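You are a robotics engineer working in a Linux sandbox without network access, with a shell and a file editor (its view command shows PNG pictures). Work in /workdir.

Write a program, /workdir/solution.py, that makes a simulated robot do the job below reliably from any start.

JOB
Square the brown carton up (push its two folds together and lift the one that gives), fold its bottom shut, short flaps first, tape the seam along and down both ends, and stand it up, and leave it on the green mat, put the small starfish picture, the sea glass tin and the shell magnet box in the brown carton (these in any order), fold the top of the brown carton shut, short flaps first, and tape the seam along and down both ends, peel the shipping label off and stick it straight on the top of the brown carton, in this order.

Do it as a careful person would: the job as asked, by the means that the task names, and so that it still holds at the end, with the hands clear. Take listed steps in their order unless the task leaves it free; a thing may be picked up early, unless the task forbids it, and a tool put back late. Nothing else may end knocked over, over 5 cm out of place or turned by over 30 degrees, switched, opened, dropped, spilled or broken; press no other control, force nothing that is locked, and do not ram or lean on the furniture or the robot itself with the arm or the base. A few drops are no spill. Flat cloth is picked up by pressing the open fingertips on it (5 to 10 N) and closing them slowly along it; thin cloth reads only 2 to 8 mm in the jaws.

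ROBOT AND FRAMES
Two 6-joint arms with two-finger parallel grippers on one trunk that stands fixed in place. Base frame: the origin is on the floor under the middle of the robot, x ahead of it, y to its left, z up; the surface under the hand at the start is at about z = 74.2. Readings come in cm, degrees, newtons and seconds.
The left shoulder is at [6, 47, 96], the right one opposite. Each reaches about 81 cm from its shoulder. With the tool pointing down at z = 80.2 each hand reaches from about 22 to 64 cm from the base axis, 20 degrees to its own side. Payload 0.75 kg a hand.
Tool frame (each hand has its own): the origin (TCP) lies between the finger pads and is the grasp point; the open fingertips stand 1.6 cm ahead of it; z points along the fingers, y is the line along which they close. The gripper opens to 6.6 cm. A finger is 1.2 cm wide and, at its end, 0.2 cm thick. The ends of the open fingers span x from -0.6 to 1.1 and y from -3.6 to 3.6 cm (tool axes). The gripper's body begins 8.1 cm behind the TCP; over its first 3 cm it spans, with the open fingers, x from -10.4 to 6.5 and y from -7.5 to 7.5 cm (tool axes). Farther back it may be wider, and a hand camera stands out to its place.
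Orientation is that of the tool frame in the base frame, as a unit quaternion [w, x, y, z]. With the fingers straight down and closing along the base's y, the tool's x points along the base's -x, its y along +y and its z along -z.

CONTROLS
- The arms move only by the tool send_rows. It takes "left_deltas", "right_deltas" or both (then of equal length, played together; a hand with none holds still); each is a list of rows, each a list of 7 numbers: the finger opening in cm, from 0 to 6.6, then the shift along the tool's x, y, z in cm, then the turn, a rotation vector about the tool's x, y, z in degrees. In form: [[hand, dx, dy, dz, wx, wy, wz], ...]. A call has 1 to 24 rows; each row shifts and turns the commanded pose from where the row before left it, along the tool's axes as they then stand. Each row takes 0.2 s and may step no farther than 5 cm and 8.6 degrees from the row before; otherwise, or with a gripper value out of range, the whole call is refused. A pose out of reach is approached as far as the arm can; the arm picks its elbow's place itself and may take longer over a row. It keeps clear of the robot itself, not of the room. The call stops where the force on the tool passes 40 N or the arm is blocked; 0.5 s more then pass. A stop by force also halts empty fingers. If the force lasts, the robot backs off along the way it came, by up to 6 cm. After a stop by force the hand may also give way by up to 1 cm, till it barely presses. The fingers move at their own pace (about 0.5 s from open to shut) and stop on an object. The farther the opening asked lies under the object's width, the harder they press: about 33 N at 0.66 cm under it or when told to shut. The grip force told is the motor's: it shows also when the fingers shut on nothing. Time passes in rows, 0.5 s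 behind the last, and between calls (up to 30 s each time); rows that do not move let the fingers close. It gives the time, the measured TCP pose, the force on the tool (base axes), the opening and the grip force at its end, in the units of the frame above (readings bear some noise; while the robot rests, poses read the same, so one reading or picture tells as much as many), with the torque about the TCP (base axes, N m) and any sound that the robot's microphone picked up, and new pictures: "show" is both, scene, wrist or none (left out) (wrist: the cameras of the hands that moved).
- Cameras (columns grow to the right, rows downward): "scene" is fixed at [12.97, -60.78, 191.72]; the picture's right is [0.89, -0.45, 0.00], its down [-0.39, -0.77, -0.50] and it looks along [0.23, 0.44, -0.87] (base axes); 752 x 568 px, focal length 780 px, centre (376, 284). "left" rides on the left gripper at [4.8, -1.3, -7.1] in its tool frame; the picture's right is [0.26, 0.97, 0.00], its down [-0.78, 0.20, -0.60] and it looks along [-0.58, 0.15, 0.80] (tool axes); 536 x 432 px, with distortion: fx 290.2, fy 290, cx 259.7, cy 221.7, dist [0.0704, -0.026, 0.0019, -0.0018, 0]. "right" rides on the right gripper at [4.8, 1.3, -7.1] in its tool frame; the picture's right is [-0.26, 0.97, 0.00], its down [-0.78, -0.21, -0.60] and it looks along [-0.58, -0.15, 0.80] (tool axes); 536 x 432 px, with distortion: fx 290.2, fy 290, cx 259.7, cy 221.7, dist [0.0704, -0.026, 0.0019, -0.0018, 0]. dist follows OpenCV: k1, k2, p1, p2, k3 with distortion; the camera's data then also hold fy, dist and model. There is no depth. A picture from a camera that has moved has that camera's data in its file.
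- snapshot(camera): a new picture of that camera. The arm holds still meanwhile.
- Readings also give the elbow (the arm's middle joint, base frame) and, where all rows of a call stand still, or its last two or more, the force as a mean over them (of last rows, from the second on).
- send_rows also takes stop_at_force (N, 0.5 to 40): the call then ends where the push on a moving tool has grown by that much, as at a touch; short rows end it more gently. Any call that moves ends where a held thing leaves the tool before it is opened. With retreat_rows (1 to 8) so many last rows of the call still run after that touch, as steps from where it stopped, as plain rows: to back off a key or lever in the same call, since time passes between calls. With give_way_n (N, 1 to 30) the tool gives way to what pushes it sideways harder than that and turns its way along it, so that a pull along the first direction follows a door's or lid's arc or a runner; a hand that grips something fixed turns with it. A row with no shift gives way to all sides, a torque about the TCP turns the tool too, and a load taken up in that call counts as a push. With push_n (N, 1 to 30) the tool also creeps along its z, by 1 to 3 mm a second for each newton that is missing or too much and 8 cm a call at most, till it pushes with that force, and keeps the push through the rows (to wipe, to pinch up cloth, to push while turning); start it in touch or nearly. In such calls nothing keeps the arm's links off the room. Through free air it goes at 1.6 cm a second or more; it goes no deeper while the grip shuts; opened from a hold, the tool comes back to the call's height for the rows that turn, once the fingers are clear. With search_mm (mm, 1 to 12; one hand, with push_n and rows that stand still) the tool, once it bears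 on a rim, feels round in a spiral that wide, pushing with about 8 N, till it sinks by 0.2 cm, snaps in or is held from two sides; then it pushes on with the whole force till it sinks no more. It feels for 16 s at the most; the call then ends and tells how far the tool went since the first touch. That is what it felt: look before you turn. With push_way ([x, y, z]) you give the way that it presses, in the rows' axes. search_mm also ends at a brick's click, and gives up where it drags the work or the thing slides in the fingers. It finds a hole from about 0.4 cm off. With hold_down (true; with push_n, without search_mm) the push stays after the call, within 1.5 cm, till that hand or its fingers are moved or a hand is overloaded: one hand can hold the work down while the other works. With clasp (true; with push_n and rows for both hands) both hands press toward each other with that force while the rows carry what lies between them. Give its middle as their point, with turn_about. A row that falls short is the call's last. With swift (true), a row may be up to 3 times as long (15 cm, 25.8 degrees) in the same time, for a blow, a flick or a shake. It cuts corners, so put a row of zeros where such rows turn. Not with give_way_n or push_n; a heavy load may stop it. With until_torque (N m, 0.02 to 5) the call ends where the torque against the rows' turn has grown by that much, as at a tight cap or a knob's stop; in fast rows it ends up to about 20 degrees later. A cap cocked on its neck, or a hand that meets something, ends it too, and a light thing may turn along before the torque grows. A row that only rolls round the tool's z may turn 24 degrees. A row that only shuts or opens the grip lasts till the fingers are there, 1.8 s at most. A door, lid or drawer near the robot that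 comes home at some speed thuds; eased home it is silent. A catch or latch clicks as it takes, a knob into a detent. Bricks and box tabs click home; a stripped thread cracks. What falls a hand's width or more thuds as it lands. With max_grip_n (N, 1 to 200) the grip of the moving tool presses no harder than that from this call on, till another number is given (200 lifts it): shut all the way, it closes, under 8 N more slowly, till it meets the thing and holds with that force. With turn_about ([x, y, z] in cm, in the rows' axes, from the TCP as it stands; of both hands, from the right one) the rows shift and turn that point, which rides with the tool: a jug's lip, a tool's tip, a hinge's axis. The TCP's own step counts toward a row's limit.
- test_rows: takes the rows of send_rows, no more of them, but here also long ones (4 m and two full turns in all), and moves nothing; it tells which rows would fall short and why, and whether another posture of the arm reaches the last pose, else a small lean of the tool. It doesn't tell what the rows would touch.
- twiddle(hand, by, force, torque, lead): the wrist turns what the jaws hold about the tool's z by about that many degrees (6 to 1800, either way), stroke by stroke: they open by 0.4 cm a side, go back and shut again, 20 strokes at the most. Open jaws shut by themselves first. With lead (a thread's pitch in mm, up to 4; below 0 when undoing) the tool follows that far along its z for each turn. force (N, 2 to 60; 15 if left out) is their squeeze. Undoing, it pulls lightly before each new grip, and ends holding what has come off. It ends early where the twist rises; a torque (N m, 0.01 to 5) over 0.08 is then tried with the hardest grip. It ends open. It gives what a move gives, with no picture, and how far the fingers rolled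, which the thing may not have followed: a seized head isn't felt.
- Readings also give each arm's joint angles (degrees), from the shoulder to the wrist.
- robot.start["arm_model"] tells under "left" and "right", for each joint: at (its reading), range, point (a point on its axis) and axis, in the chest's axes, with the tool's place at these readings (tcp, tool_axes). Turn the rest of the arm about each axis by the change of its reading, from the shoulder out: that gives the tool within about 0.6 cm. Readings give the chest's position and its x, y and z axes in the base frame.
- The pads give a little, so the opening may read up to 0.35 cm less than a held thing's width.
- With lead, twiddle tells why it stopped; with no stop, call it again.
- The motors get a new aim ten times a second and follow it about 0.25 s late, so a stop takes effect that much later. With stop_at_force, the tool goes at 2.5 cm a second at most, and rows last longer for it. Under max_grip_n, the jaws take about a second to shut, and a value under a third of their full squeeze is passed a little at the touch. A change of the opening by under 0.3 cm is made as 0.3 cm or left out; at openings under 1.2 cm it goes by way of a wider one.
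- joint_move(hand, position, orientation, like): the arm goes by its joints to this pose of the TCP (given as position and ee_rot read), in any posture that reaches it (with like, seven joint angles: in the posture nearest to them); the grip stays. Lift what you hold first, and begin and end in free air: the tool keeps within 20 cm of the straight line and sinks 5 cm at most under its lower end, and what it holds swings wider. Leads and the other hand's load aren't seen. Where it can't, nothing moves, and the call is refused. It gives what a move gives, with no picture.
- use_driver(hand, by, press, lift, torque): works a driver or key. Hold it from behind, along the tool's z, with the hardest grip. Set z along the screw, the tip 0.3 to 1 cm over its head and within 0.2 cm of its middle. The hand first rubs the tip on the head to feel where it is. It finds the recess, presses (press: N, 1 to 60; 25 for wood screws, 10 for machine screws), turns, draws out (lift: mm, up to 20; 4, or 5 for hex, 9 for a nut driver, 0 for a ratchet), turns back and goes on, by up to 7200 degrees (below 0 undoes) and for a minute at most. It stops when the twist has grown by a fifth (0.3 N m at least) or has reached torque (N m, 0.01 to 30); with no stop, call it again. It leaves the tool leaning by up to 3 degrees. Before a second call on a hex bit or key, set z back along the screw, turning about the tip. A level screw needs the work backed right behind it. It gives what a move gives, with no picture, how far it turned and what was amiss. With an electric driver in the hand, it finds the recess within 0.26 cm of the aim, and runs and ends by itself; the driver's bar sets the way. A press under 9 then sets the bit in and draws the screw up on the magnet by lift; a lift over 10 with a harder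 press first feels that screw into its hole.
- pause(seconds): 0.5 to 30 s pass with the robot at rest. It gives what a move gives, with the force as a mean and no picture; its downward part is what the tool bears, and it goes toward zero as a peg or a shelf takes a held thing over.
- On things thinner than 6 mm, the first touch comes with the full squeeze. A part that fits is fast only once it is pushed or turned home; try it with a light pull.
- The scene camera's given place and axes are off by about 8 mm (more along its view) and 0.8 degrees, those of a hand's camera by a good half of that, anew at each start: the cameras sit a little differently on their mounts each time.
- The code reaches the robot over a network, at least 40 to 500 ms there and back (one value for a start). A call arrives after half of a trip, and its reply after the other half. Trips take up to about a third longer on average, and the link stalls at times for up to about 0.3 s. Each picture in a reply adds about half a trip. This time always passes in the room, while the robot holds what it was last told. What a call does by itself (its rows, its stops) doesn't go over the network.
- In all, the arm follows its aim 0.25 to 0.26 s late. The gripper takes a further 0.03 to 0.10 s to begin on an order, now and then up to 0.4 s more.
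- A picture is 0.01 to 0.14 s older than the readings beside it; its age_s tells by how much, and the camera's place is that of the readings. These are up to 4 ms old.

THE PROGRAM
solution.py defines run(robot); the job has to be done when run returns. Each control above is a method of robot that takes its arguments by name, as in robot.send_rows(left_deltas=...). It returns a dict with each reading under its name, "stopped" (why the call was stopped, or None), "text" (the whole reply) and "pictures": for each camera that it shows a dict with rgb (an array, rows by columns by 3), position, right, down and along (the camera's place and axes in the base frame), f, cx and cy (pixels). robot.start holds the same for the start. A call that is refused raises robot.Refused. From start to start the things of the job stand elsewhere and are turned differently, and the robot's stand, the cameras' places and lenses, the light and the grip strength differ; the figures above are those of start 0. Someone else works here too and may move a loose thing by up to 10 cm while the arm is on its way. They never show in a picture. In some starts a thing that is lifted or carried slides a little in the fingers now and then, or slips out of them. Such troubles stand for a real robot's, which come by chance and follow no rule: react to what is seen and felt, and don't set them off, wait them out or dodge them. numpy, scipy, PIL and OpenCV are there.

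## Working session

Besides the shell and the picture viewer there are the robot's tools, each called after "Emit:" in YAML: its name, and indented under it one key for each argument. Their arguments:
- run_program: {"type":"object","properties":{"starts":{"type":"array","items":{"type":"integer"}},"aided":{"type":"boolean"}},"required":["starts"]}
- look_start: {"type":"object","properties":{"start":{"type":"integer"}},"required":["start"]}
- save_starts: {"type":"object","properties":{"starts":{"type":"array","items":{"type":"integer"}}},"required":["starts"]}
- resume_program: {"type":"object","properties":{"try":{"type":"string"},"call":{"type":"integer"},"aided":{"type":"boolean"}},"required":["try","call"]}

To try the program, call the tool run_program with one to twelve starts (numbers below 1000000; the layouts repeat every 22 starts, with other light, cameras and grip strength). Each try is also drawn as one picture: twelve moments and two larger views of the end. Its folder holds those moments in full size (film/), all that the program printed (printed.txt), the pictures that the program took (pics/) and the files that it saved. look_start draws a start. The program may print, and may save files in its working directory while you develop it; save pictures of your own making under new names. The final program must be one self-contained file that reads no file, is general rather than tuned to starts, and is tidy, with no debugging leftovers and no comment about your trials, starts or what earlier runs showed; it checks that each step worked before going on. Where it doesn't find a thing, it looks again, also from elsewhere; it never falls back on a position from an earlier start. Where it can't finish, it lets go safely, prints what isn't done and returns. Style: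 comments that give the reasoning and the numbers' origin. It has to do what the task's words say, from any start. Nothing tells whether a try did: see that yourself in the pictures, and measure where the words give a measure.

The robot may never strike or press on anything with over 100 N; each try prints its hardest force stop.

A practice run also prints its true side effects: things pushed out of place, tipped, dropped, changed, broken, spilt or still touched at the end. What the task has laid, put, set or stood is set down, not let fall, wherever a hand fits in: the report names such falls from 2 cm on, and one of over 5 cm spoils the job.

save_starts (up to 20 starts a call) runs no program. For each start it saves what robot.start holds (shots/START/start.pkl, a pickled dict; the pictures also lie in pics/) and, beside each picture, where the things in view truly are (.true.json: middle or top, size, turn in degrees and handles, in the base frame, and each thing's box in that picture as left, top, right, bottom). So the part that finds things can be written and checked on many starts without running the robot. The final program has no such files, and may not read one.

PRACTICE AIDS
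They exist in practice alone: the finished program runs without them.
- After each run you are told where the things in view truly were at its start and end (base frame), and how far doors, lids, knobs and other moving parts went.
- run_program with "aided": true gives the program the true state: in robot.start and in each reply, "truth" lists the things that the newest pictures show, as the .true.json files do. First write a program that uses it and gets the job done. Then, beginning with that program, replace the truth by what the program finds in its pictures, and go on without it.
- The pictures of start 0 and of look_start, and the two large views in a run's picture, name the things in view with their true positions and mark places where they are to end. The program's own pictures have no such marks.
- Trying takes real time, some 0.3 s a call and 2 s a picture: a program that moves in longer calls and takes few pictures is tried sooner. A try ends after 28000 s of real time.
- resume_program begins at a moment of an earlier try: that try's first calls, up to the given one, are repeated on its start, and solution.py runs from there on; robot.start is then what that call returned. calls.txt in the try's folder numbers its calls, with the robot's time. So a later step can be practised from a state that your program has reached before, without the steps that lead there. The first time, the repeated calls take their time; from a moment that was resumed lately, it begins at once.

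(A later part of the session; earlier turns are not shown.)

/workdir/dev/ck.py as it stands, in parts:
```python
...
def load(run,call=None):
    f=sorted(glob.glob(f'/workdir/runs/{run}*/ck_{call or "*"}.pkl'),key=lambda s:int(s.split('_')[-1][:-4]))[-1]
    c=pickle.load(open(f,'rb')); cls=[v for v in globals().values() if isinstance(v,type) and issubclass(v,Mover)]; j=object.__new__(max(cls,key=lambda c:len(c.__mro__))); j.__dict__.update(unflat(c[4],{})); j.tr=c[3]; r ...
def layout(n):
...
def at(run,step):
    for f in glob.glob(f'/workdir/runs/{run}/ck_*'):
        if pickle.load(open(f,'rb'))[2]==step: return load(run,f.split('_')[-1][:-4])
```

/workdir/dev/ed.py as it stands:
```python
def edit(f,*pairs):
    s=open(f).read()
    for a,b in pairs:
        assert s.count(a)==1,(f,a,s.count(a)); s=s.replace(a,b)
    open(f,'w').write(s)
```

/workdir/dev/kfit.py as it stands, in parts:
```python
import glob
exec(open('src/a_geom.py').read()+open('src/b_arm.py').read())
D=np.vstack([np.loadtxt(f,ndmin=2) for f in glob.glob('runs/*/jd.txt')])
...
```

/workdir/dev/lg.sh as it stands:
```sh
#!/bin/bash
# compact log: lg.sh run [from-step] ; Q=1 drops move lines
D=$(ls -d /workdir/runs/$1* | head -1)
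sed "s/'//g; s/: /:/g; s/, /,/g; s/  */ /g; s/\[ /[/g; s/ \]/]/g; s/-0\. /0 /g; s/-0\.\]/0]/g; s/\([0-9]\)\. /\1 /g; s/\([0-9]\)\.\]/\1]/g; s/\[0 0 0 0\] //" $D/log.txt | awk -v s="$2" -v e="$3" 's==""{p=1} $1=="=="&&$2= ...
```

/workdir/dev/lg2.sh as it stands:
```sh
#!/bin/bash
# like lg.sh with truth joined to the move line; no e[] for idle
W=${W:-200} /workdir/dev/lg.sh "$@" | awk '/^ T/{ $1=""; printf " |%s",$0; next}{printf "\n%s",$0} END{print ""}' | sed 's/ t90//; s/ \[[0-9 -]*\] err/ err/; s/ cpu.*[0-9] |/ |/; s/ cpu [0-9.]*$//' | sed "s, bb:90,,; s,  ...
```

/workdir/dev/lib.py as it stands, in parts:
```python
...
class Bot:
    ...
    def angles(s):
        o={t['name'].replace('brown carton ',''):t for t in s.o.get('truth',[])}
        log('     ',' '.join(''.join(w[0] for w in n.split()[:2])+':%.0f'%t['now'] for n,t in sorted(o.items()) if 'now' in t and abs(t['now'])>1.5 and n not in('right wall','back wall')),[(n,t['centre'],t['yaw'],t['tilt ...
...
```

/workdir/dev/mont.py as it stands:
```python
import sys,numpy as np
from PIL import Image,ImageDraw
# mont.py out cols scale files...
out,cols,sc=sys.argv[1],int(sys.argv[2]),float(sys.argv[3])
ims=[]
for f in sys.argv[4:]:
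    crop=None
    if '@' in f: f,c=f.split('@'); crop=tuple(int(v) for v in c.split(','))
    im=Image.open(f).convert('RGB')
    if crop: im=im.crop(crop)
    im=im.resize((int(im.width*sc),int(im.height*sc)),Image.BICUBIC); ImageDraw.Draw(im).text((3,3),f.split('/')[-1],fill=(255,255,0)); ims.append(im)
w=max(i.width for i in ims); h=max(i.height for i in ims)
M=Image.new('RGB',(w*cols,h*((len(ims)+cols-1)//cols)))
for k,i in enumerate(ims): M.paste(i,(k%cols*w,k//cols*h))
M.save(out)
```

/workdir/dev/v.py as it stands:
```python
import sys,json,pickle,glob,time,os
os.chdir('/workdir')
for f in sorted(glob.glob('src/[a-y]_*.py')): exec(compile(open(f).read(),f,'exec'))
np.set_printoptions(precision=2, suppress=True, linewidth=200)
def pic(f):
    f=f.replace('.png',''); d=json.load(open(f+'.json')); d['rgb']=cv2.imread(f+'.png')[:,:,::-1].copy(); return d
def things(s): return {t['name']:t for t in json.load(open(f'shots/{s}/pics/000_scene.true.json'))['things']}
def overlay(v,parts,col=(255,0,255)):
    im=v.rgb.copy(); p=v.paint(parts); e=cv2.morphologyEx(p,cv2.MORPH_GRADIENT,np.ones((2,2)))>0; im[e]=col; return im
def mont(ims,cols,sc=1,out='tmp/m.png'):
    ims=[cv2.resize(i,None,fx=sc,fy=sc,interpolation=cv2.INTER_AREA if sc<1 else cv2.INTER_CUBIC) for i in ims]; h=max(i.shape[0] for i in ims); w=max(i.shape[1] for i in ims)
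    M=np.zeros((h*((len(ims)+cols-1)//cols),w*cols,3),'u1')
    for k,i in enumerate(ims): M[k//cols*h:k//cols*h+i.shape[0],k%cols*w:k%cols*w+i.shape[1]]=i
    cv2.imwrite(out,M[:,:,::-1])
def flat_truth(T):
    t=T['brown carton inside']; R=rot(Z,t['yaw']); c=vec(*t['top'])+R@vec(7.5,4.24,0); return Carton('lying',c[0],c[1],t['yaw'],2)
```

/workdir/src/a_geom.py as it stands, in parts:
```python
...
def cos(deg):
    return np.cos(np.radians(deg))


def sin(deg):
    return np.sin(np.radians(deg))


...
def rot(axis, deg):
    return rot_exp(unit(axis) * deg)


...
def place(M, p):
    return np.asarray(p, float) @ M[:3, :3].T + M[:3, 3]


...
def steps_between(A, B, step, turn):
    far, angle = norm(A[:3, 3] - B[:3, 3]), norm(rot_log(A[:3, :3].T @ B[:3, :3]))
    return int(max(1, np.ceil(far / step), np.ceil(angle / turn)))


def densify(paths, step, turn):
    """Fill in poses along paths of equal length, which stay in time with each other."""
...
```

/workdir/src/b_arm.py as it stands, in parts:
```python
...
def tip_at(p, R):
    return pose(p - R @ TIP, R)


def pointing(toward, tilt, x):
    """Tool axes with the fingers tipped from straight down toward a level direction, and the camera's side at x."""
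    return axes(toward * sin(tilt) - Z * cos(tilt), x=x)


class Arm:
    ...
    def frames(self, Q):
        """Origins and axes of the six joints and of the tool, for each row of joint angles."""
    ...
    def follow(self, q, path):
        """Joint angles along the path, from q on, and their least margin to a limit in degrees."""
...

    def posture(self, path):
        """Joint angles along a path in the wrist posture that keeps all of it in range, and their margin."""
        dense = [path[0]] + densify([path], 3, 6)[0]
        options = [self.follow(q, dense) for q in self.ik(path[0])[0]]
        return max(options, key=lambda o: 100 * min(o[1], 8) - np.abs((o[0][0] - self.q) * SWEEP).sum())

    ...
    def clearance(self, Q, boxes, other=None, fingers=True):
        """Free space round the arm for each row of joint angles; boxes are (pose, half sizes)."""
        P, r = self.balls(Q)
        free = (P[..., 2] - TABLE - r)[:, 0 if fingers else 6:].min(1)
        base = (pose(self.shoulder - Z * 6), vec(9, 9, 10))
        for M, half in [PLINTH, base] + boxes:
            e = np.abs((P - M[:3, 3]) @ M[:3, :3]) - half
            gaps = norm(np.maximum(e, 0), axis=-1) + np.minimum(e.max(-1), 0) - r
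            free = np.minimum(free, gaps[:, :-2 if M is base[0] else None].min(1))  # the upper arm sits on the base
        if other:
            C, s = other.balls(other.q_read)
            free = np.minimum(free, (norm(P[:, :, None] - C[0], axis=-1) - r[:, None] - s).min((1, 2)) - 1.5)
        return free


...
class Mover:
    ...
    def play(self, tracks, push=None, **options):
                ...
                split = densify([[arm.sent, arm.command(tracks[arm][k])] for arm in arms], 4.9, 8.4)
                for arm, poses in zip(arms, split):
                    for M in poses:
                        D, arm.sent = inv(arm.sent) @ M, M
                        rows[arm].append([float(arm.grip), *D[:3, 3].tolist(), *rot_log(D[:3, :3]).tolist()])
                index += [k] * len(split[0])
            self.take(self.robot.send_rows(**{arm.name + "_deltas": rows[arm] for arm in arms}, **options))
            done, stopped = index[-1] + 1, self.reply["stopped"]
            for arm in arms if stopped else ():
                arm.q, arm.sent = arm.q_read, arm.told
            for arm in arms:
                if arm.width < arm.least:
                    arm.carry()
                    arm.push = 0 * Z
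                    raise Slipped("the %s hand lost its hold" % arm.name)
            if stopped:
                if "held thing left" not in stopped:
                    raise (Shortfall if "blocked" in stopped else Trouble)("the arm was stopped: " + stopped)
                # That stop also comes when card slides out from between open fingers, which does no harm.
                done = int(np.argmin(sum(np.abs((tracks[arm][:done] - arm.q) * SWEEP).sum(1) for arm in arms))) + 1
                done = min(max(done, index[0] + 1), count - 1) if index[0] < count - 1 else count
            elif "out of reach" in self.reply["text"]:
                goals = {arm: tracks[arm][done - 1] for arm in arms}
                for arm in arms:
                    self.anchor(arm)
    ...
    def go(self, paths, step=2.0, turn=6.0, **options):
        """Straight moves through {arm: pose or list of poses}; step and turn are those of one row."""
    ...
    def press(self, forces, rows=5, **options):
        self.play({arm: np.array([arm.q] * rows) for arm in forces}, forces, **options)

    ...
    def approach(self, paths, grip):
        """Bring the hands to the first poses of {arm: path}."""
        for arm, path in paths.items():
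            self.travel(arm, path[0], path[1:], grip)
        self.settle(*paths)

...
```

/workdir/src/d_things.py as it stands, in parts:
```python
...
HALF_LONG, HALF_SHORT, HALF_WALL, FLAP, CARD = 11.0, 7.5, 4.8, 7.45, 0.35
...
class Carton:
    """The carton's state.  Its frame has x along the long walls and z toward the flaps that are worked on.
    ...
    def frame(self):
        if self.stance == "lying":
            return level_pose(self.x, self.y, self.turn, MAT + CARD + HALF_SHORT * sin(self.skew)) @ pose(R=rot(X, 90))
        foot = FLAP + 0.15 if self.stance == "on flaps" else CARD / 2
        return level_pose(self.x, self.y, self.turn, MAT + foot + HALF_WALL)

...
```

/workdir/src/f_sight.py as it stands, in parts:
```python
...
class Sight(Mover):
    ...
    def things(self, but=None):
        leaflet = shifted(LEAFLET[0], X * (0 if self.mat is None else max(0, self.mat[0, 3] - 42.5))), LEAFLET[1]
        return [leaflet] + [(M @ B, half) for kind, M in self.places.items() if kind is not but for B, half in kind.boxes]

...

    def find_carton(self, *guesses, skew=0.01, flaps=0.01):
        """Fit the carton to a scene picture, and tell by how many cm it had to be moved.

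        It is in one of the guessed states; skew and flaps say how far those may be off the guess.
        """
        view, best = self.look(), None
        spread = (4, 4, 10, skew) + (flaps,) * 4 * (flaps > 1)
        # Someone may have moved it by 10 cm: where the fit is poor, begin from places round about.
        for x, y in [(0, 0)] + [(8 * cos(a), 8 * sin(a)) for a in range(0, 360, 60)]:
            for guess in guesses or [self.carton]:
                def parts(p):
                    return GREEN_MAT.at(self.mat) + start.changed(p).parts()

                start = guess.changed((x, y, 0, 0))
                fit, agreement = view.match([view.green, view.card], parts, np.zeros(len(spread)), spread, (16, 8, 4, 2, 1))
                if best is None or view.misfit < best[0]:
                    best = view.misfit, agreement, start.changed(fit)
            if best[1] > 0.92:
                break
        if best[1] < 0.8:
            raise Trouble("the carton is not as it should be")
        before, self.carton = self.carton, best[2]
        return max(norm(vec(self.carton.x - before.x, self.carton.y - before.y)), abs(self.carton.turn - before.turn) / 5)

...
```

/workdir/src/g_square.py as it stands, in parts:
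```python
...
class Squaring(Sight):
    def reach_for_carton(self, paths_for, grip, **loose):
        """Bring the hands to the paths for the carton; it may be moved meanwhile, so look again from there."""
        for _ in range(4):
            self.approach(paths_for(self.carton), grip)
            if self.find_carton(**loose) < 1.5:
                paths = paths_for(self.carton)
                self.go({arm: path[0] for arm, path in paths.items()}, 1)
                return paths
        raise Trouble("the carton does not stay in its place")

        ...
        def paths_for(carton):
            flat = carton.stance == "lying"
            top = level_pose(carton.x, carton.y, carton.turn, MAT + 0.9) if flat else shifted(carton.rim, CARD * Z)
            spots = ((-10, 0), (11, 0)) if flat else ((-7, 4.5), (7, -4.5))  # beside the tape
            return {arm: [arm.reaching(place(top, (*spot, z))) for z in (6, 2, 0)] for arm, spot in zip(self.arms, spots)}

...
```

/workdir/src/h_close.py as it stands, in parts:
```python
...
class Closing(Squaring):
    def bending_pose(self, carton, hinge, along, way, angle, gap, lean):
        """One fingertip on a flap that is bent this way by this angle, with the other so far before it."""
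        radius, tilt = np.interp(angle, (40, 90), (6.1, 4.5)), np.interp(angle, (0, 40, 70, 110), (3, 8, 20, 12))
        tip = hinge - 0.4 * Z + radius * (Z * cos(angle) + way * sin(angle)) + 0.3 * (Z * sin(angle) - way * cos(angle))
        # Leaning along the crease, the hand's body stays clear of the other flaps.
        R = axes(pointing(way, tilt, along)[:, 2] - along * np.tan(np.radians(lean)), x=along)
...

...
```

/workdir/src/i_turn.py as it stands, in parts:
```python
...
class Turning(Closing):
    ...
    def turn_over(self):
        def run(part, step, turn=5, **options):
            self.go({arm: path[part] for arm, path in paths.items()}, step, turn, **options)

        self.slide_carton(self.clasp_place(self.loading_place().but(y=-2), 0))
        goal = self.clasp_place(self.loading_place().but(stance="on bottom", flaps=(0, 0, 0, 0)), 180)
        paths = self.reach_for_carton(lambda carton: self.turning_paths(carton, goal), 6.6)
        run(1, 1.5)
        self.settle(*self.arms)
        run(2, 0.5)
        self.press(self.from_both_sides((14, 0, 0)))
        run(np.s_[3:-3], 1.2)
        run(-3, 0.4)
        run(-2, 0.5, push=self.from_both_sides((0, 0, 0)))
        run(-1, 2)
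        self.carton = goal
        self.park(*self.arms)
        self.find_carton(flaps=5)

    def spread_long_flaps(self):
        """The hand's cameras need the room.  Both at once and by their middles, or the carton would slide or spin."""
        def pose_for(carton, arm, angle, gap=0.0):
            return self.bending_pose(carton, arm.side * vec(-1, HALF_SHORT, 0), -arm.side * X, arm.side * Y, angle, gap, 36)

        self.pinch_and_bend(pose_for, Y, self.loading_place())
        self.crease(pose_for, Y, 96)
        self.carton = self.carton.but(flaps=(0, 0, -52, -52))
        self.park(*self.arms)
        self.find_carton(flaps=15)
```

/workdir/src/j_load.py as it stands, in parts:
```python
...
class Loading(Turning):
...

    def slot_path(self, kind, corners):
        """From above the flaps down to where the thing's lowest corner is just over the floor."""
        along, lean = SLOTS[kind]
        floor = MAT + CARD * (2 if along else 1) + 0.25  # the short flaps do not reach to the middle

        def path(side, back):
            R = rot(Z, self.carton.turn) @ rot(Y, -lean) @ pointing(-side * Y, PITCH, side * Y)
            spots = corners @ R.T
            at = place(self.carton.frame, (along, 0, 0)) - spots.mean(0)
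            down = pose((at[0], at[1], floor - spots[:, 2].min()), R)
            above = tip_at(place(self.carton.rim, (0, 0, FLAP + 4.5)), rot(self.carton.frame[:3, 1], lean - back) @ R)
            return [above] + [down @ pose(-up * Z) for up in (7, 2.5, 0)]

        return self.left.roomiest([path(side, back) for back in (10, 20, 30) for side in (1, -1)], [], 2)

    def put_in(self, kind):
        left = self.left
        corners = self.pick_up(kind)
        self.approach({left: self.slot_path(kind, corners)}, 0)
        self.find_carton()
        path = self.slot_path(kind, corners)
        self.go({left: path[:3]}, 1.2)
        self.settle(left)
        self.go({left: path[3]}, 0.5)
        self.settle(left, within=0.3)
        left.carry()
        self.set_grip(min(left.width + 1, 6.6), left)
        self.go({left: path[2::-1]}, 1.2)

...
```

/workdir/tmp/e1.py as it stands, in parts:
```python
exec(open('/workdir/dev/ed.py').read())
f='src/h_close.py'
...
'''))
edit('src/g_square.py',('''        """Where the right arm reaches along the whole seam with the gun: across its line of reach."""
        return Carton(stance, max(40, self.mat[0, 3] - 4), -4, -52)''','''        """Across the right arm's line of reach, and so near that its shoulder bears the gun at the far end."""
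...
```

```bash
cd /workdir; for r in 075_start7 075_start1 075_start4; do W=220 dev/lg2.sh $r fold tape | sed -n '5,16p' | cut -c1-200; echo; done
```

```text
197 l[32.9 -0.2 96.8] e[0.1 0 -0.3] F[6 -6 1] g4.5 r[52.3 -14.3 97.2] e[0.1 -0.2 0] F[3 2 0] g4.5
199 l[32.8 -0.2 97.2] e[-0.1 0 0.1] F[2 -3 0] g0.33 r[52.1 -14.2 96.8] e[-0.1 0 -0.3] F[4 1 2] g0.3 | lw:74 C[35.6,-10.9,86.6] y-46
200 l[32.6 -0.4 97.2] e[-0.1 0 0.1] F[4 -5 2] g0.33 r[51.2 -13.8 96.8] e[-0.1 -0.2 -0.3] F[2 1 -1] g0.3 | C[36.0,-12.4,86.6] y-46
201 l[34 -2.2 97.1] e[-0.5 0.2 0.2] F[-10 10 -2] g0.78 r[50.2 -12.7 96.8] e[0.7 -1 -0.1] F[8 -3 -1] g0.7 | lb:17 rb:13 C[36.2,-12.7,86.6] y-46
202 l[35.4 -4 96.2] e[-0.6 -0.1 0.4] F[-9 6 0] g1.6 r[48.7 -11 96.2] e[0.7 -0.9 0.4] F[9 -5 6] g1.6 | bb:-5 fb:-4 lb:34 lw:101 rb:29 C[37.8,-14.2,86.6] y-41
203 l[36.9 -5.4 94.6] e[-0.2 -0.3 1.5] F[4 -5 9] g3.1 r[46.7 -8.6 94] e[-0.2 0.3 0.9] F[0 2 11] g3.2 | bb:-4 fb:-5 lb:63 lw:95 rb:65 C[37.1,-13.4,86.6] y-39
204 l[35.8 -4.2 92.8] e[-0.1 -0.3 1.9] F[-4 5 14] g0.04 r[47.7 -10 91] e[-0.4 0.2 0.1] F[-2 0 7] g0 | bb:-3 lb:74 lw:92 rb:94 C[36.7,-13.3,86.6] y-39
205 l[34.9 -3.2 90.5] e[-0.1 -0.4 2.7] F[3 -6 7] g0 r[48.9 -11.2 87.8] e[-0.1 0 0] F[-4 3 5] g0 | bb:-6 bt:2 lb:103 lw:91 rb:145 C[36.3,-12.8,86.6] y-41
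210 l[35.8 -2.7 94.8] e[0.5 0.6 -1.1] F[-5 6 -1] g0 r[48.6 -10.7 95.8] e[0 0.1 -0.1] F[0 1 -2] g0 | lb:92 lw:87 rb:88 C[36.1,-11.3,86.6] y-46
211 l[36 -2.7 100.8] e[0.7 0.5 -1.1] F[-4 6 -2] g0 r[48.6 -10.6 101.9] e[-0.1 0.2 0.1] F[-1 0 -2] g0
 carton [41.8 -6.0] turn -47.7 skew 90 err [-0.0 0.3] turn -1.2 skew 3 agree 0.99 misfit 1851
220 l[50.4 1.6 97] e[0.1 -0.1 0.1] F[5 -4 1] g0 r[33.3 -13.8 96.7] e[0 -0.1 -0.2] F[-1 -3 0] g0

200 l[30.8 -0.7 97] e[0.2 0 -0.1] F[4 -6 1] g4.5 r[49.7 -15.1 97.4] e[0 -0.1 0.3] F[0 1 1] g4.5
203 l[30.7 -0.7 97.1] e[0.1 0.1 0] F[3 -4 0] g0.33 r[50 -14.9 97.3] e[0.2 0.1 0.2] F[-1 -2 0] g0.3 | lw:75 C[33.4,-11.6,86.6] y-47
204 l[30.6 -0.4 97.2] e[-0.1 0.1 0] F[2 -4 1] g0.3 r[49.5 -13.7 97.4] e[0.2 -0.1 0.3] F[-3 -3 0] g0.3 | C[34.2,-12.4,86.6] y-46
205 l[32.1 -2.3 96.9] e[-0.5 0.1 0.1] F[-8 8 -1] g0.79 r[48.4 -12.4 97.2] e[1 -0.8 0.4] F[7 -4 -1] g0.76 | lb:15 rb:16 C[34.6,-13.0,86.6] y-45
206 l[33.7 -3.9 96.4] e[-0.3 0 0.6] F[-8 8 4] g1.6 r[46.6 -10.4 96.1] e[0.6 -0.3 0.3] F[7 -2 8] g1.6 | bb:-3 bt:2 fb:-5 lb:31 lw:100 rb:39 C[36.3,-14.1,86.6] y-41
207 l[35 -5.3 94.2] e[-0.1 -0.2 1.1] F[2 -6 7] g3.2 r[44.9 -8.4 93.9] e[-0.1 0.5 0.8] F[1 2 9] g3.1 | bb:-2 fb:-3 lb:65 lw:94 rb:70 C[35.5,-13.5,86.6] y-40
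208 l[34 -4 92.7] e[0.1 -0.2 1.8] F[-3 5 14] g0 r[46 -9.8 91.1] e[-0.2 0.4 0.2] F[0 2 5] g0 | bb:-3 lb:75 lw:92 rb:94 C[35.2,-13.4,86.6] y-40
209 l[32.9 -3 90.1] e[0 -0.2 2.3] F[3 -5 5] g0 r[47.2 -11.1 87.8] e[0.1 0.1 0.1] F[-3 4 4] g0 | bb:-5 bt:2 lb:112 rb:143 C[34.4,-12.6,86.6] y-42
214 l[33.8 -2.8 95] e[0.5 0.5 -0.9] F[-3 3 -1] g0 r[46.6 -10.6 95.8] e[-0.1 0.2 -0.1] F[0 0 -2] g0 | lb:87 lw:88 rb:87 C[33.9,-11.5,86.6] y-47
215 l[33.9 -2.7 101.1] e[0.6 0.5 -0.7] F[-3 4 -1] g0 r[46.6 -10.5 101.9] e[-0.1 0.2 0.1] F[1 0 -2] g0
 carton [39.9 -6.4] turn -48.5 skew 90 err [0.2 0.2] turn -1.3 skew 2 agree 0.98 misfit 1450 | lb:87 rb:87 C[33.9,-11.5,86.6] y-47
224 l[48.3 1.2 97.3] e[-0.2 -0.1 0.4] F[-2 2 -1] g0 r[31.3 -14 96.9] e[0.1 0 0] F[-1 -2 0] g0

203 l[30.4 -0.1 97] e[-0.2 0.1 -0.1] F[3 -5 0] g4.5 r[49.9 -14.2 97.5] e[-0.1 0.1 0.3] F[1 -1 1] g4.5
206 l[30.6 -0.2 97] e[0 0 -0.1] F[-3 2 1] g0.3 r[50.1 -14.4 97.2] e[0.2 -0.1 0.1] F[-1 -3 0] g0.32 | lw:74 C[33.6,-11.0,86.6] y-46
207 l[30.7 -0.3 97.1] e[0 0.1 -0.1] F[3 -4 3] g0.3 r[49.6 -13.8 97.3] e[0.3 -0.2 0.2] F[-2 -2 -2] g0.3 | C[34.4,-12.2,86.7] y-47
208 l[32.3 -2.2 96.8] e[-0.2 0.2 0] F[-6 9 2] g0.83 r[48.3 -12.5 96.9] e[0.9 -0.8 0.1] F[6 -2 4] g0.77 | lb:18 rb:16 C[34.6,-12.5,86.6] y-47
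209 l[33.8 -3.8 95.8] e[-0.2 0.1 0] F[-7 8 3] g1.6 r[46.5 -10.5 96] e[0.5 -0.4 0.2] F[4 -3 3] g1.5 | lb:39 lw:95 rb:38 C[35.2,-13.0,86.6] y-45
210 l[35.1 -5.1 93.5] e[0 0 0.4] F[3 -5 7] g3.1 r[44.8 -8.7 93.5] e[-0.1 0.2 0.4] F[1 1 7] g3.2 | bb:-2 fb:-2 lb:71 lw:93 rb:72 C[35.0,-12.9,86.6] y-44
211 l[33.8 -3.8 90.6] e[-0.1 0.1 -0.3] F[-2 2 4] g0 r[45.9 -10.1 90.6] e[-0.2 0.1 -0.3] F[0 1 5] g0 | bb:-2 lb:101 lw:92 rb:98 C[34.9,-12.8,86.6] y-44
212 l[32.7 -2.7 87.5] e[-0.2 0.1 -0.2] F[4 -7 4] g0 r[47.3 -11.5 87.5] e[0.2 -0.3 -0.2] F[-1 4 4] g0 | lb:144 lw:92 rb:144 C[34.8,-12.8,86.6] y-45
217 l[33.6 -3.3 96.2] e[0.2 -0.1 0.3] F[-4 4 -3] g0 r[46.3 -10.1 96.8] e[-0.4 0.6 0.9] F[2 2 0] g0 | lb:84 rb:82 C[34.4,-12.2,86.6] y-45
218 l[33.5 -3.3 102] e[0.2 -0.1 0.2] F[-4 4 -1] g0 r[46 -10.2 102.6] e[-0.6 0.5 0.7] F[0 0 -2] g0
 carton [39.9 -6.8] turn -44.8 skew 90 err [0.1 0.1] turn 0.1 skew 1 agree 0.99 misfit 1599 | lb:84 rb:82 C[34.4,-12.2,86.6] y-45
227 l[48 1.4 97] e[0 0.1 0.1] F[4 -3 0] g0 r[31.8 -14.9 96.7] e[0 0.1 -0.2] F[1 3 1] g0
```

```bash
cd /workdir; W=200 dev/lg2.sh 074_start0 tape | head -12 | cut -c1-220; echo; W=200 dev/lg2.sh 074_start10 load | head -40 | cut -c1-160; cat runs/074_start10/printed.txt | head
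```

```text
== tape call 259 t 535
 find_gun_in_hand raised the tape gun has slipped out
 File "solution.py",line 1846,in h
 try:r=f(s,*a,**k)
 File "solution.py",line 1379,in find_gun_in_hand
 raise Trouble("the tape gun has slipped out")
<run_path>.Trouble:the tape gun has slipped out



== load call 419 t 894
 spot starfish picture 0.78 [46.7 26.5] -17 err [-0.3 0.8] -0
427 l[47.1 26.5 79.1] e[0 0.1 0] F[3 -2 0] g6.6 | bt:-67 ft:-65 C[49.2,1.8,79.2] y-87
428 l[46.8 26.5 75.5] e[0.1 0 0.4] F[1 0 2] g6.6
430 l[46.7 26.6 74.9] e[0 0.1 -0.2] F[1 0 6] g5.1
431 l[46.2 26.7 76.4] e[-0.5 0.2 -0.7] F[-1 0 -2] g5.1
432 l[46.5 26.5 82.4] e[-0.2 0 -0.7] F[0 0 -2] g5.1
433 !! heard:thud
433 STOP stopped in row 5 (left hand):the held thing left the tool; the commanded pose is now the measured one
439 l[41.8 1.8 95.5] e[0 0.2 -0.5] F[4 -4 1] g1 | bt:-67 ft:-65 C[49.2,1.8,79.2] y-87
440 l[41.8 1.9 95.4] e[0 0.2 -0.5] F[3 -2 1] g1
 spot starfish picture none 0.68
 spot starfish picture none 0.61
 spot starfish picture none 0.60
 spot starfish picture 0.73 [51.4 19.6] -17 err [-0.5 1] -0
 spot starfish picture 0.69 [51.5 19.2] -20 err [-0.4 0.6] -3
459 l[48.9 19.6 77.7] e[-0.8 0.5 -1] F[-2 3 1] g6.6 | bt:-67 ft:-64 lt:9 C[50.3,-2.9,79.2] y-96
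463 l[51.5 19.2 75.5] e[0 0.1 0.4] F[-3 2 1] g6.6
466 l[51.6 19.3 75] e[0 0.1 -0.1] F[-3 3 1] g5.5
467 l[51.5 19.4 76.5] e[0 0.2 -0.6] F[2 -1 -3] g5.4
468 STOP stopped in row 4 (left hand):the held thing left the tool; the commanded pose is now the measured one
468 l[51.5 19.3 82.6] e[-0.1 0.1 -0.5] F[-1 0 0] g0.63
469 l[51.4 19.3 82.4] e[-0.1 0.1 -0.7] F[4 -2 -1] g0
471 l[41.7 1.6 95.9] e[-0.1 -0.1 0] F[-4 5 -2] g1 | bt:-67 ft:-64 lt:9 C[50.3,-2.9,79.2] y-96
472 l[41.7 1.6 96] e[-0.1 -0.1 0.1] F[-4 5 -2] g1
 spot starfish picture 0.78 [51.3 19.5] -16 err [-0.4 0.8] -2
478 l[50.7 19.4 79.1] e[-0.2 -0.2 0.1] F[-3 1 0] g6.6 | bt:-67 ft:-64 lt:9 C[50.3,-2.9,79.2] y-96
480 l[51.3 18.8 75.6] e[0 -0.6 0.5] F[-3 -2 4] g6.5
484 l[51 19.7 74.7] e[-0.4 0.2 -0.4] F[2 -9 7] g5.1
485 l[50.9 20.3 76.2] e[-0.5 0.8 -0.9] F[2 -6 0] g5.1
486 l[50.7 20.7 81.2] e[-0.6 1.2 -1.9] F[0 -4 -4] g5.1
 carton [42.9 -1.9] turn -95.4 skew 90 err [0.2 0.4] turn 0.6 skew 1 agree 0.96 misfit 676 | bt:-67 ft:-64 lt:9 C[50.3,-2.9,79.2] y-96
 File "solution.py",line 1630,in put_in
 self.go({left:path[:3]},1.2)
 File "solution.py",line 409,in go
 raise Trouble("the path is out of the %s arms range" % arm.name)
<run_path>.Trouble:the path is out of the left arms range
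```

```bash
cd /workdir; grep -n "max_grip_n" runs/074_start10/solution.py runs/075_start10/solution.py | cut -c1-150; grep -n "Z \* (TABLE" runs/074_start10/solution.py runs/075_start10/solution.py | cut -c1-200; sed -n '259,275p' runs/074_start0/calls.txt; grep -n "" runs/074_start0/log.txt | sed -n '125,140p' | cut -c1-200; W=200 dev/lg2.sh 075_start10 load | head -9 | cut -c1-160; cat dev/ed.py dev/dry_a.py
```

```text
runs/074_start10/solution.py:1191:            self.set_grip(0, left, max_grip_n=200)
runs/074_start10/solution.py:1246:        self.set_grip(0, *self.arms, max_grip_n=8)
runs/074_start10/solution.py:1365:            self.set_grip(0, right, max_grip_n=200)
runs/074_start10/solution.py:1589:        self.set_grip(0, left, max_grip_n=18)
runs/074_start10/solution.py:1704:            self.set_grip(0, left, max_grip_n=200)
runs/075_start10/solution.py:1239:            self.set_grip(0, left, max_grip_n=200)
runs/075_start10/solution.py:1297:        self.set_grip(0, *self.arms, max_grip_n=8)
runs/075_start10/solution.py:1412:        self.set_grip(0, right, max_grip_n=200)
runs/075_start10/solution.py:1682:        self.set_grip(0, left, max_grip_n=22)
runs/075_start10/solution.py:1800:            self.set_grip(0, left, max_grip_n=200)
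runs/074_start10/solution.py:1577:                grip = M @ level_pose(0, 0, turn) @ tip_at(Z * (TABLE + 2 * half[2] - 2.1), R)
runs/075_start10/solution.py:1667:            grip = M @ level_pose(0, 0, turn) @ tip_at(Z * (TABLE + 2 * kind.boxes[0][1][2] - 2.1), R)
259 534.6 s send_rows
260 541.0 s send_rows
261 542.2 s send_rows
262 543.1 s joint_move
263 544.0 s send_rows
264 545.1 s joint_move
265 548.1 s send_rows
266 549.1 s send_rows
267 550.2 s pause
268 550.2 s snapshot
125:    T bb:86 fb:88 ft:2 lb:90 lw:88 rb:90 C[34.7, -11.3, 86.6] y-45 t90 G[5.0 -3.7 -22.0] tw-43,52
126:== tape call 259 t 535
127:   find_gun_in_hand raised the tape gun has slipped out
128:    ~~~~~~~~~~~~~~~~~~~~~^^
129:  File "solution.py", line 1846, in h
130:    try: r=f(s,*a,**k)
131:           ~^^^^^^^^^^
132:  File "solution.py", line 1379, in find_gun_in_hand
133:    raise Trouble("the tape gun has slipped out")
134:<run_path>.Trouble: the tape gun has slipped out
135:

== load call 445 t 939
 spot starfish picture 0.79 [46.7 26.3] -17 err [-0.1 0] -1
451 l[47.1 26.1 78.8] e[0.1 -0.1 -0.3] F[5 -2 -1] g6.6 | bt:-64 ft:-66 C[49.7,2.5,79.2] y-85
453 l[46.8 26.2 75.4] e[0.1 -0.1 0.3] F[2 1 1] g6.6
455 l[46.4 26.3 74.9] e[-0.3 0 -0.2] F[-1 1 4] g5.1
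456 l[46.2 26.4 76.6] e[-0.5 0.1 -0.5] F[0 0 -2] g5.1
457 l[46.5 26.3 82.6] e[-0.2 0 -0.5] F[0 1 -3] g5.1
 carton [42.1 1.6] turn -86.6 skew 90 err [-0.0 -0.1] turn -1.3 skew 1 agree 0.95 misfit 775 | bt:-64 ft:-66 C[49.7,2.5,79.2] y-85
def edit(f,*pairs):
    s=open(f).read()
    for a,b in pairs:
        assert s.count(a)==1,(f,a,s.count(a)); s=s.replace(a,b)
    open(f,'w').write(s)
def _take(s,reply,f=Mover.__dict__.get('_t0') or Mover.take):
    f(s,reply); s.heard+='rip snap' if s.right.weight and s.carton and place(inv(s.carton.rim),place(s.right.aim,s.right.point))[0]<-21 else 'rip'
if '_t0' not in Mover.__dict__: Mover._t0=Mover.take
Mover.take=_take
Mover.feel=lambda s,arm,way,reach,*a,**k:(s.go({arm:shifted(arm.aim,way*reach/2)}),True)[1]
Closing.find_gun_in_hand=lambda s:None
Labelling.check_label=lambda s:None
def _spot(s,view,kind,*a,f=Sight.spot): return None if kind is LABEL and s.left.grip==0 else f(s,view,kind,*a)
Sight.spot=_spot
```

```bash
cd /workdir; grep -n "" runs/074_start0/log.txt | sed -n '112,125p' | cut -c1-200; sed -n '250,259p' runs/074_start0/calls.txt; for r in runs/075*; do W=200 dev/lg2.sh $(basename $r) tape | grep -m1 -B2 "G\[" | cut -c1-60,100-200 | tr '\n' '|'; echo; done
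```

```text
112:    T bb:90 fb:90 lb:90 lw:88 rb:90 C[34.9, -11.1, 86.6] y-45 t90
113:242  r[ 36.3 -10.8  97. ] e[0.5 0.  0.1] F[2 2 0] g0
114:    T bb:90 bt:-2 fb:90 ft:4 lb:90 lw:88 rb:90 C[34.6, -11.4, 86.6] y-45 t90
115:== gun call 242 t 500
116:   spot tape gun 0.83 [ 48.1 -40.7] 26 err [-0.6 -0.4] -0
117:251  r[ 46.  -44.   78.2] e[ 0.  -0.   0.2] F[ 1 -1  2] g5
118:    T bb:90 bt:-3 fb:90 ft:4 lb:90 lw:88 rb:90 C[34.5, -11.4, 86.6] y-45 t90
119:255  r[ 46.2 -43.5  75.2] e[ 0.3 -0.1  0.1] F[ 1 -1  1] g5
120:257  r[ 45.9 -43.3  75. ] e[-0.   0.  -0.1] F[ 1 -1  5] g2.2
121:258 STOP stopped in row 20 (right hand): the held thing left the tool; the commanded pose is now the measured one
122:258  r[ 64.7 -41.6  85.8] e[0.  0.3 0.4] F[-1  0  0] g0
123:    T bb:87 bt:-2 fb:89 ft:3 lb:90 lw:88 rb:90 C[34.6, -11.4, 86.6] y-45 t90 G[5.0 -3.5 -22.0] tw-43,52
124:259  r[ 64.7 -41.6  86. ] e[0.  0.4 0.5] F[-1  0  0] g0
125:    T bb:86 fb:88 ft:2 lb:90 lw:88 rb:90 C[34.7, -11.3, 86.6] y-45 t90 G[5.0 -3.7 -22.0] tw-43,52
250 518.6 s snapshot
251 521.7 s send_rows
252 522.7 s send_rows
253 523.6 s send_rows
254 524.6 s send_rows
255 526.2 s send_rows
256 527.2 s send_rows
257 528.6 s send_rows
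258 533.8 s send_rows
259 534.6 s send_rows
247 r[46 -43.6 75.5] e[0.2 -0.2 0.4] F[2 0 0] g5|249 r[45.8 -43.4 74.9] e[0 0 -0.1] F[-3 -1 8] g2.2|250 r[64.5 -42.2 84.7] e[-0.1 -0.2 -0.8] F[0 0 -6] g2.2 | btG[0.3 0.1 0.2] tw0,-1|
246 r[42.6 -40.2 75.1] e[0.2 0 0] F[-2 0 1] g5|247 r[42.8 -40.2 75.1] e[0.3 0 0] F[-3 -1 6] g2.3|248 r[59.8 -47.6 84.8] e[0 -0.3 -0.7] F[0 0 -7] g2.2 | bt:-30 -0.1] tw1,-4|
263 r[59.1 -43.2 75] e[0 -0.2 -0.1] F[-4 0 1] g5|266 r[59 -43 75.3] e[0 0 0.2] F[2 0 0] g2.2|267 r[76.5 -49.7 85.4] e[0 -0.1 -0.1] F[0 0 -6] g2.2 | bt:-4] tw0,-3|
261 r[49.3 -49 75.2] e[0.1 -0.3 0.1] F[1 0 1] g5 | ft:3 lw:8|263 r[49.1 -48.7 75] e[-0.1 -0.1 -0.1] F[-1 0 6] g2.2|264 r[67.5 -46.7 84.6] e[-0.3 -0.2 -0.8] F[0 1 -6] g2.2 | btG[0.3 0.2 -0.2] tw1,-4|

280 r[38.9 -41.6 74.9] e[-0.1 0 -0.1] F[0 0 2] g5|281 r[38.9 -41.6 74.9] e[0 0 -0.1] F[-5 -2 15] g2.3|282 r[57.2 -45.2 84.9] e[-0.2 0.1 -0.6] F[-1 0 -7] g2.2 | bt-0.1 -0.1] tw1,-5|
258 r[36.7 -44.2 75] e[0.1 0 0] F[1 -1 1] g5|259 r[36.7 -44.2 75] e[0.2 0 -0.1] F[0 -2 9] g2.2|260 r[55.2 -42.3 84.8] e[-0.1 -0.1 -0.6] F[1 0 -6] g2.2 | bt0.2 -0.1] tw1,-3|
248 r[39.1 -39.7 74.9] e[-0.3 0.2 -0.1] F[-2 1 2] g5|250 r[39.4 -39.9 75] e[0.1 0 0] F[-4 1 3] g2.3 | bt:-3 ft:4 |251 r[57.3 -44.8 84.7] e[-0.2 -0.2 -0.8] F[0 0 -7] g2.2 | bt-0.0 -0.1] tw-0,-2|
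247 r[49.1 -39.2 75] e[0.2 -0.2 0] F[-3 -1 0] g5|251 r[49 -39 75.3] e[0.1 0 0.2] F[1 0 0] g2.2|252 r[66.8 -45.1 85.5] e[-0.1 -0.3 0] F[0 0 -7] g2.2 | bt:-2 -0.5] tw1,-5|
241 r[45.6 -44.9 75] e[0.1 0 0] F[0 1 2] g5|242 r[45.6 -44.9 75] e[0.1 0 0] F[-2 -1 9] g2.3|243 r[64.1 -46.4 84.5] e[-0.2 0 -1] F[1 0 -6] g2.2 | ft:3 lw0.2] tw1,-4|
281 r[45.1 -40.4 74.9] e[0 0 -0.2] F[-2 0 1] g5|282 r[45.3 -40.4 75] e[0.3 0 -0.1] F[-4 -1 10] g2.2|283 r[61.4 -49.6 84.5] e[-0.1 -0.1 -1] F[0 0 -7] g2.2 | bt:-0.3 0.1 0.1] tw0,-3|
```

```bash
cd /workdir; ls runs/074_start0/film runs/074_start0/pics | tail -22; python3 - <<'E'
import pickle
c=pickle.load(open('/workdir/runs/074_start0/ck_259.pkl','rb')); print(c[3]['blue tape gun'])
c=pickle.load(open('/workdir/runs/074_start0/ck_242.pkl','rb')); print(c[3]['blue tape gun'])
E
python3 dev/mont.py tmp/m.png 2 1 $(ls runs/074_start0/pics/*scene.png | tail -2)
```

```text
204_right.json
204_right.png
210_right.json
210_right.png
214_right.json
214_right.png
219_right.json
219_right.png
222_right.json
222_right.png
227_scene.json
227_scene.png
236_scene.json
236_scene.png
264_scene.json
264_scene.png
271_scene.json
271_scene.png
288_right.json
288_right.png
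307_scene.json
307_scene.png
{'name': 'blue tape gun', 'centre': [47.2, -28.1, 76.9], 'size': [30.7, 12.5, 5.8], 'yaw': -40.0, 'tilt': 0, 'foot_top_z': [74.0, 79.8], 'handles': [[38.9, -23.4, 76.9]]}
{'name': 'blue tape gun', 'centre': [48.7, -40.3, 76.9], 'size': [30.7, 12.5, 5.8], 'yaw': 26.0, 'tilt': 0, 'foot_top_z': [74.0, 79.8], 'handles': [[41.0, -45.9, 76.9]]}
```

View /workdir/tmp/m.png

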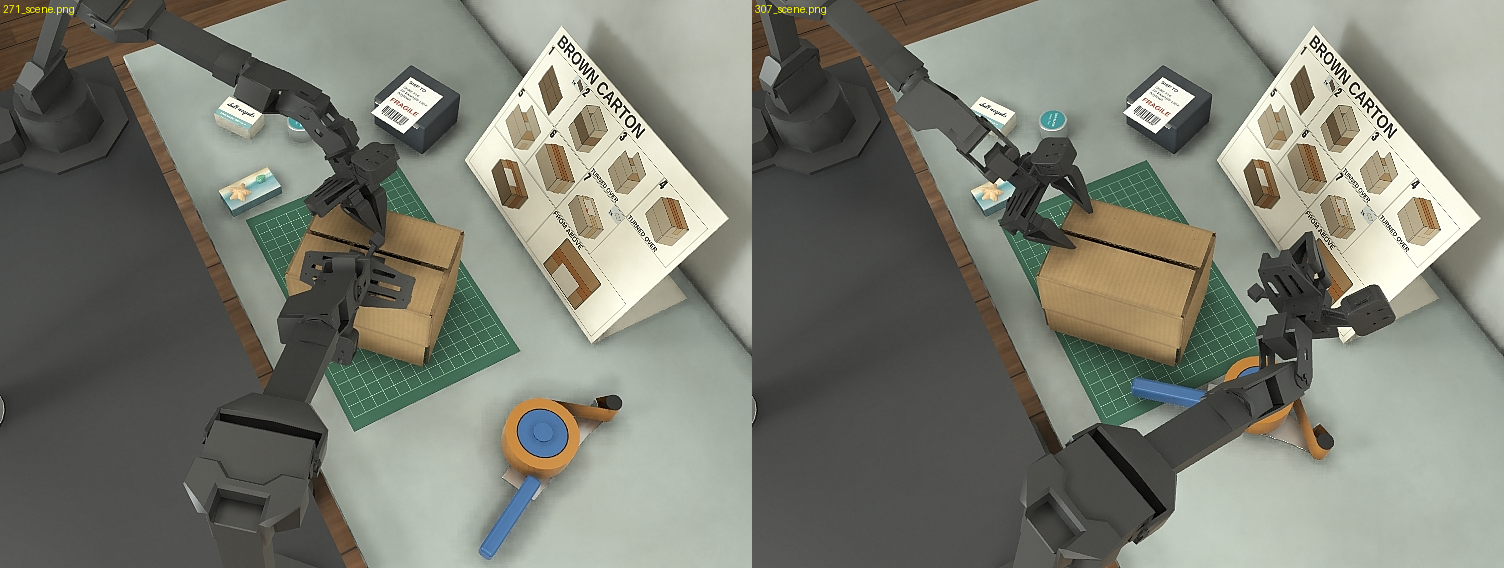

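```bash
cd /workdir; cat > tmp/a.py <<'E'
exec(open('/workdir/dev/ck.py').read())
for c in (242,259):
    j=load('074_start0',c); L=j.left; print(c,L.force,L.told[:3,3],L.sent[:3,3],L.push)
j=at('075_start5','tape'); L=j.left; print(L.force,L.told[:3,3],L.sent[:3,3],L.push)
E
python3 tmp/a.py; grep -h "STOP" runs/*/log.txt | cut -d' ' -f2- | sed 's/row [0-9]*//' | sort | uniq -c | sort -rn | head
```

```text
242 [ 0.   2.2 25.6] [34.8  0.2 93.3] [33.9  0.8 89.8] [ -0.  -0. -20.]
259 [ 0.  -0.6  6.6] [34.6  0.1 93.6] [33.9  0.8 89.8] [ -0.  -0. -20.]
[ 1.1  1.1 22.7] [33.8 -0.9 93.4] [33.1 -0.4 90. ] [ -0.  -0. -20.]
      3 STOP stopped in  (left hand): the held thing left the tool; the commanded pose is now the measured one
      2 STOP stopped in  (right hand): the held thing left the tool; the commanded pose is now the measured one
      2 STOP stopped in  (right hand): the arm was blocked; the commanded pose is now the measured one
      2 STOP stopped in  (left hand): the arm was blocked (hand on something outside); the commanded pose is now the measured one
      1 STOP stopped in  (right hand): the force on the tool passed its limit at 46 N (the readings are from after the stop); the commande
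      1 STOP stopped in  (right hand): the force on the tool passed its limit at 43 N (the readings are from after the stop); the commande
      1 STOP stopped in  (right hand): the force on the tool passed its limit at 40 N (the readings are from after the stop); the commande
      1 STOP stopped in  (left hand): the force on the tool passed its limit at 46 N (the readings are from after the stop); the commande
      1 STOP stopped in  (left hand): the force on the tool passed its limit at 40 N (the readings are from after the stop); the commande
```

```bash
cd /workdir; cat > tmp/e.py <<'E'
exec(open('/workdir/dev/ed.py').read())
edit('src/b_arm.py',
("""        if other:
            C, s""","""        # From about 0.15 N m on, a load swivels between the fingers: that counts as an obstacle too.
        twist = np.cross(self.balance, self.frames(Q)[-1][1][:, 2])[:, 1] * self.weight
        free = np.minimum(free, 15 - np.abs(twist))
        if other:
            C, s"""),
("""    def posture(self, path):""","""    def leads_into(self, path):
        \"\"\"Whether the hand is at the start of a path, in a posture that keeps all of it in range.\"\"\"
        near = steps_between(self.aim, path[0], 3, 12) == 1
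        return near and self.follow(self.q, densify([[self.aim] + path], 1, 3)[0])[1] >= 0

    def posture(self, path):"""),
("""            for arm in arms if stopped else ():
                arm.q, arm.sent = arm.q_read, arm.told
""","""            if stopped:  # that makes the measured pose the commanded one, also for a hand that was holding still
                for arm in self.arms:
                    arm.q, arm.sent = arm.q_read if arm in arms else arm.q, arm.told
                holding = {arm: arm.push for arm in self.arms if arm not in arms and arm.push.any()}
                if holding and "held thing left" in stopped:
                    self.press(holding)
"""),
("""            if stopped:
                if "held thing left" not in stopped:""","""            if stopped:
                if "held thing left" not in stopped:"""))
edit('src/g_square.py',
("""            if self.find_carton(**loose) < 1.5:
                paths = paths_for(self.carton)
                self.go""","""            moved = self.find_carton(**loose)
            paths = paths_for(self.carton)
            if moved < 1.5 and all(arm.leads_into(path) for arm, path in paths.items()):
                self.go"""))
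edit('src/f_sight.py',
("""        spread = (4, 4, 10, skew) + (flaps,) * 4 * (flaps > 1)
""","""        spread = (4, 4, 10, skew, *flaps)
"""),
("skew=0.01, flaps=0.01","skew=0.01, flaps=()"))
edit('src/i_turn.py',("self.find_carton(flaps=5)","self.find_carton(flaps=(3, 3, 3, 3))"),("self.find_carton(flaps=15)","self.find_carton(flaps=(0.1, 0.1, 15, 15))"))
edit('src/j_load.py',
("""        self.approach({left: self.slot_path(kind, corners)}, 0)
        self.find_carton()
        path = self.slot_path(kind, corners)
        self.go({left: path[:3]}, 1.2)
""","""        path = self.reach_for_carton(lambda carton: {left: self.slot_path(carton, kind, corners)}, 0)[left]
        self.go({left: path[1:3]}, 1.2)
"""),
("def slot_path(self, kind, corners):","def slot_path(self, carton, kind, corners):"),
("rot(Z, self.carton.turn) @ rot(Y, -lean)","rot(Z, carton.turn) @ rot(Y, -lean)"),
("place(self.carton.frame, (along, 0, 0))","place(carton.frame, (along, 0, 0))"),
("place(self.carton.rim, (0, 0, FLAP + 4.5)), rot(self.carton.frame[:3, 1]","place(carton.rim, (0, 0, FLAP + 4.5)), rot(carton.frame[:3, 1]"),
("for side in (1, -1)], [], 2)","for side in (-1, 1)], [], 2)"))
E
python3 tmp/e.py
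cat > tmp/a.py <<'E'
exec(open('/workdir/dev/ck.py').read())
j=layout(0)
def ev(arm,f,angles):
    out=[]
    for st,fl in(('on flaps',0),('on bottom',-65)):
      for x in (39.5,42.5):
        for t in (-51,-43):
            c=Carton(st,x,-7,t); A=angles(fl); Q,m=arm.posture([f(c,arm,a) for a in A]); out.append((m,np.abs(Q[:,4]).min(),arm.clearance(Q,j.things(),fingers=False).min()))
    return np.min(out[:4],0).round(0),np.min(out[4:],0).round(0)
for arm in j.arms:
  for turn in (-45,-30,-15,0,15,30,45,60):
    for tl in ((24,45,40),(24,35,35),(24,30,30),(45,45,40)):
        def f(carton,arm,angle):
            inward = -arm.side * Y
            back = np.interp(angle, (-75, -15), (2.5, 0.5))
            tip = -inward * HALF_SHORT + 5.5 * (Z * cos(angle) + inward * sin(angle)) + back * (Z * sin(angle) - inward * cos(angle))
            return carton.rim @ tip_at(tip, pointing(rot(Z,turn)@inward, np.interp(angle, (-20, 20, 90), tl), -arm.side * Z))
        if (arm is j.right)==(tl[0]==24) and (arm is j.right or turn>=45): print(arm.name,turn,tl,*ev(arm,f,lambda fl:np.linspace(fl,90,10)))
for arm in j.arms:
  for l0,l1 in((21,21),(6,21),(10,21),(0,21)):
    def f(carton,arm,angle):
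        along = Y * arm.side
        return j.bending_pose(carton, -arm.side * HALF_LONG * X - 2.3 * along, along, np.cross(along, Z), angle, 0, np.interp(angle,(105,140),(l0,l1)))
    print('short',arm.name,l0,*ev(arm,f,lambda fl:np.linspace(0,148,14)))
E
python3 tmp/a.py
```

```text
left 45 (45, 45, 40) [12. 47. 14.] [13. 39.  7.]
left 60 (45, 45, 40) [27. 36. 15.] [22. 27.  9.]
right -45 (24, 45, 40) [45. 50. 11.] [38. 39.  5.]
right -45 (24, 35, 35) [45. 52. 13.] [38. 39.  5.]
right -45 (24, 30, 30) [45. 55. 14.] [38. 39.  5.]
right -30 (24, 45, 40) [51. 37. 12.] [43. 29.  5.]
right -30 (24, 35, 35) [46. 41. 13.] [43. 31.  5.]
right -30 (24, 30, 30) [43. 45. 14.] [42. 31.  5.]
right -15 (24, 45, 40) [29. 25. 12.] [26. 16.  5.]
right -15 (24, 35, 35) [24. 31. 13.] [26. 20.  5.]
right -15 (24, 30, 30) [21. 37. 15.] [25. 25.  5.]
right 0 (24, 45, 40) [-3. 17. 13.] [-3.  3.  6.]
right 0 (24, 35, 35) [-4. 25. 14.] [-3. 13.  6.]
right 0 (24, 30, 30) [-4. 33. 15.] [-4. 21.  6.]
right 15 (24, 45, 40) [-0. 17. 15.] [-5.  3.  7.]
right 15 (24, 35, 35) [-1. 26. 15.] [-5. 13.  7.]
right 15 (24, 30, 30) [-2. 33. 15.] [-5. 21.  7.]
right 30 (24, 45, 40) [32. 26. 15.] [27. 18.  9.]
right 30 (24, 35, 35) [26. 31. 15.] [27. 21.  9.]
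right 30 (24, 30, 30) [24. 38. 15.] [27. 24.  9.]
right 45 (24, 45, 40) [49. 39. 15.] [41. 30.  9.]
right 45 (24, 35, 35) [48. 42. 15.] [41. 30.  9.]
right 45 (24, 30, 30) [46. 45. 15.] [41. 30.  9.]
right 60 (24, 45, 40) [43. 52. 15.] [36. 38.  9.]
right 60 (24, 35, 35) [43. 53. 15.] [37. 38.  9.]
right 60 (24, 30, 30) [43. 55. 15.] [37. 38.  9.]
short left 21 [12. 56. 14.] [23. 45. 11.]
short left 6 [ 7. 56. 14.] [19. 46. 11.]
short left 10 [10. 56. 14.] [21. 46. 11.]
short left 0 [ 4. 56. 13.] [16. 46. 11.]
short right 21 [30. 45. 13.] [29. 35. 10.]
short right 6 [ 2. 45. 13.] [14. 35. 10.]
short right 10 [10. 45. 13.] [22. 35. 10.]
short right 0 [-8. 45. 11.] [ 4. 35.  9.]
```

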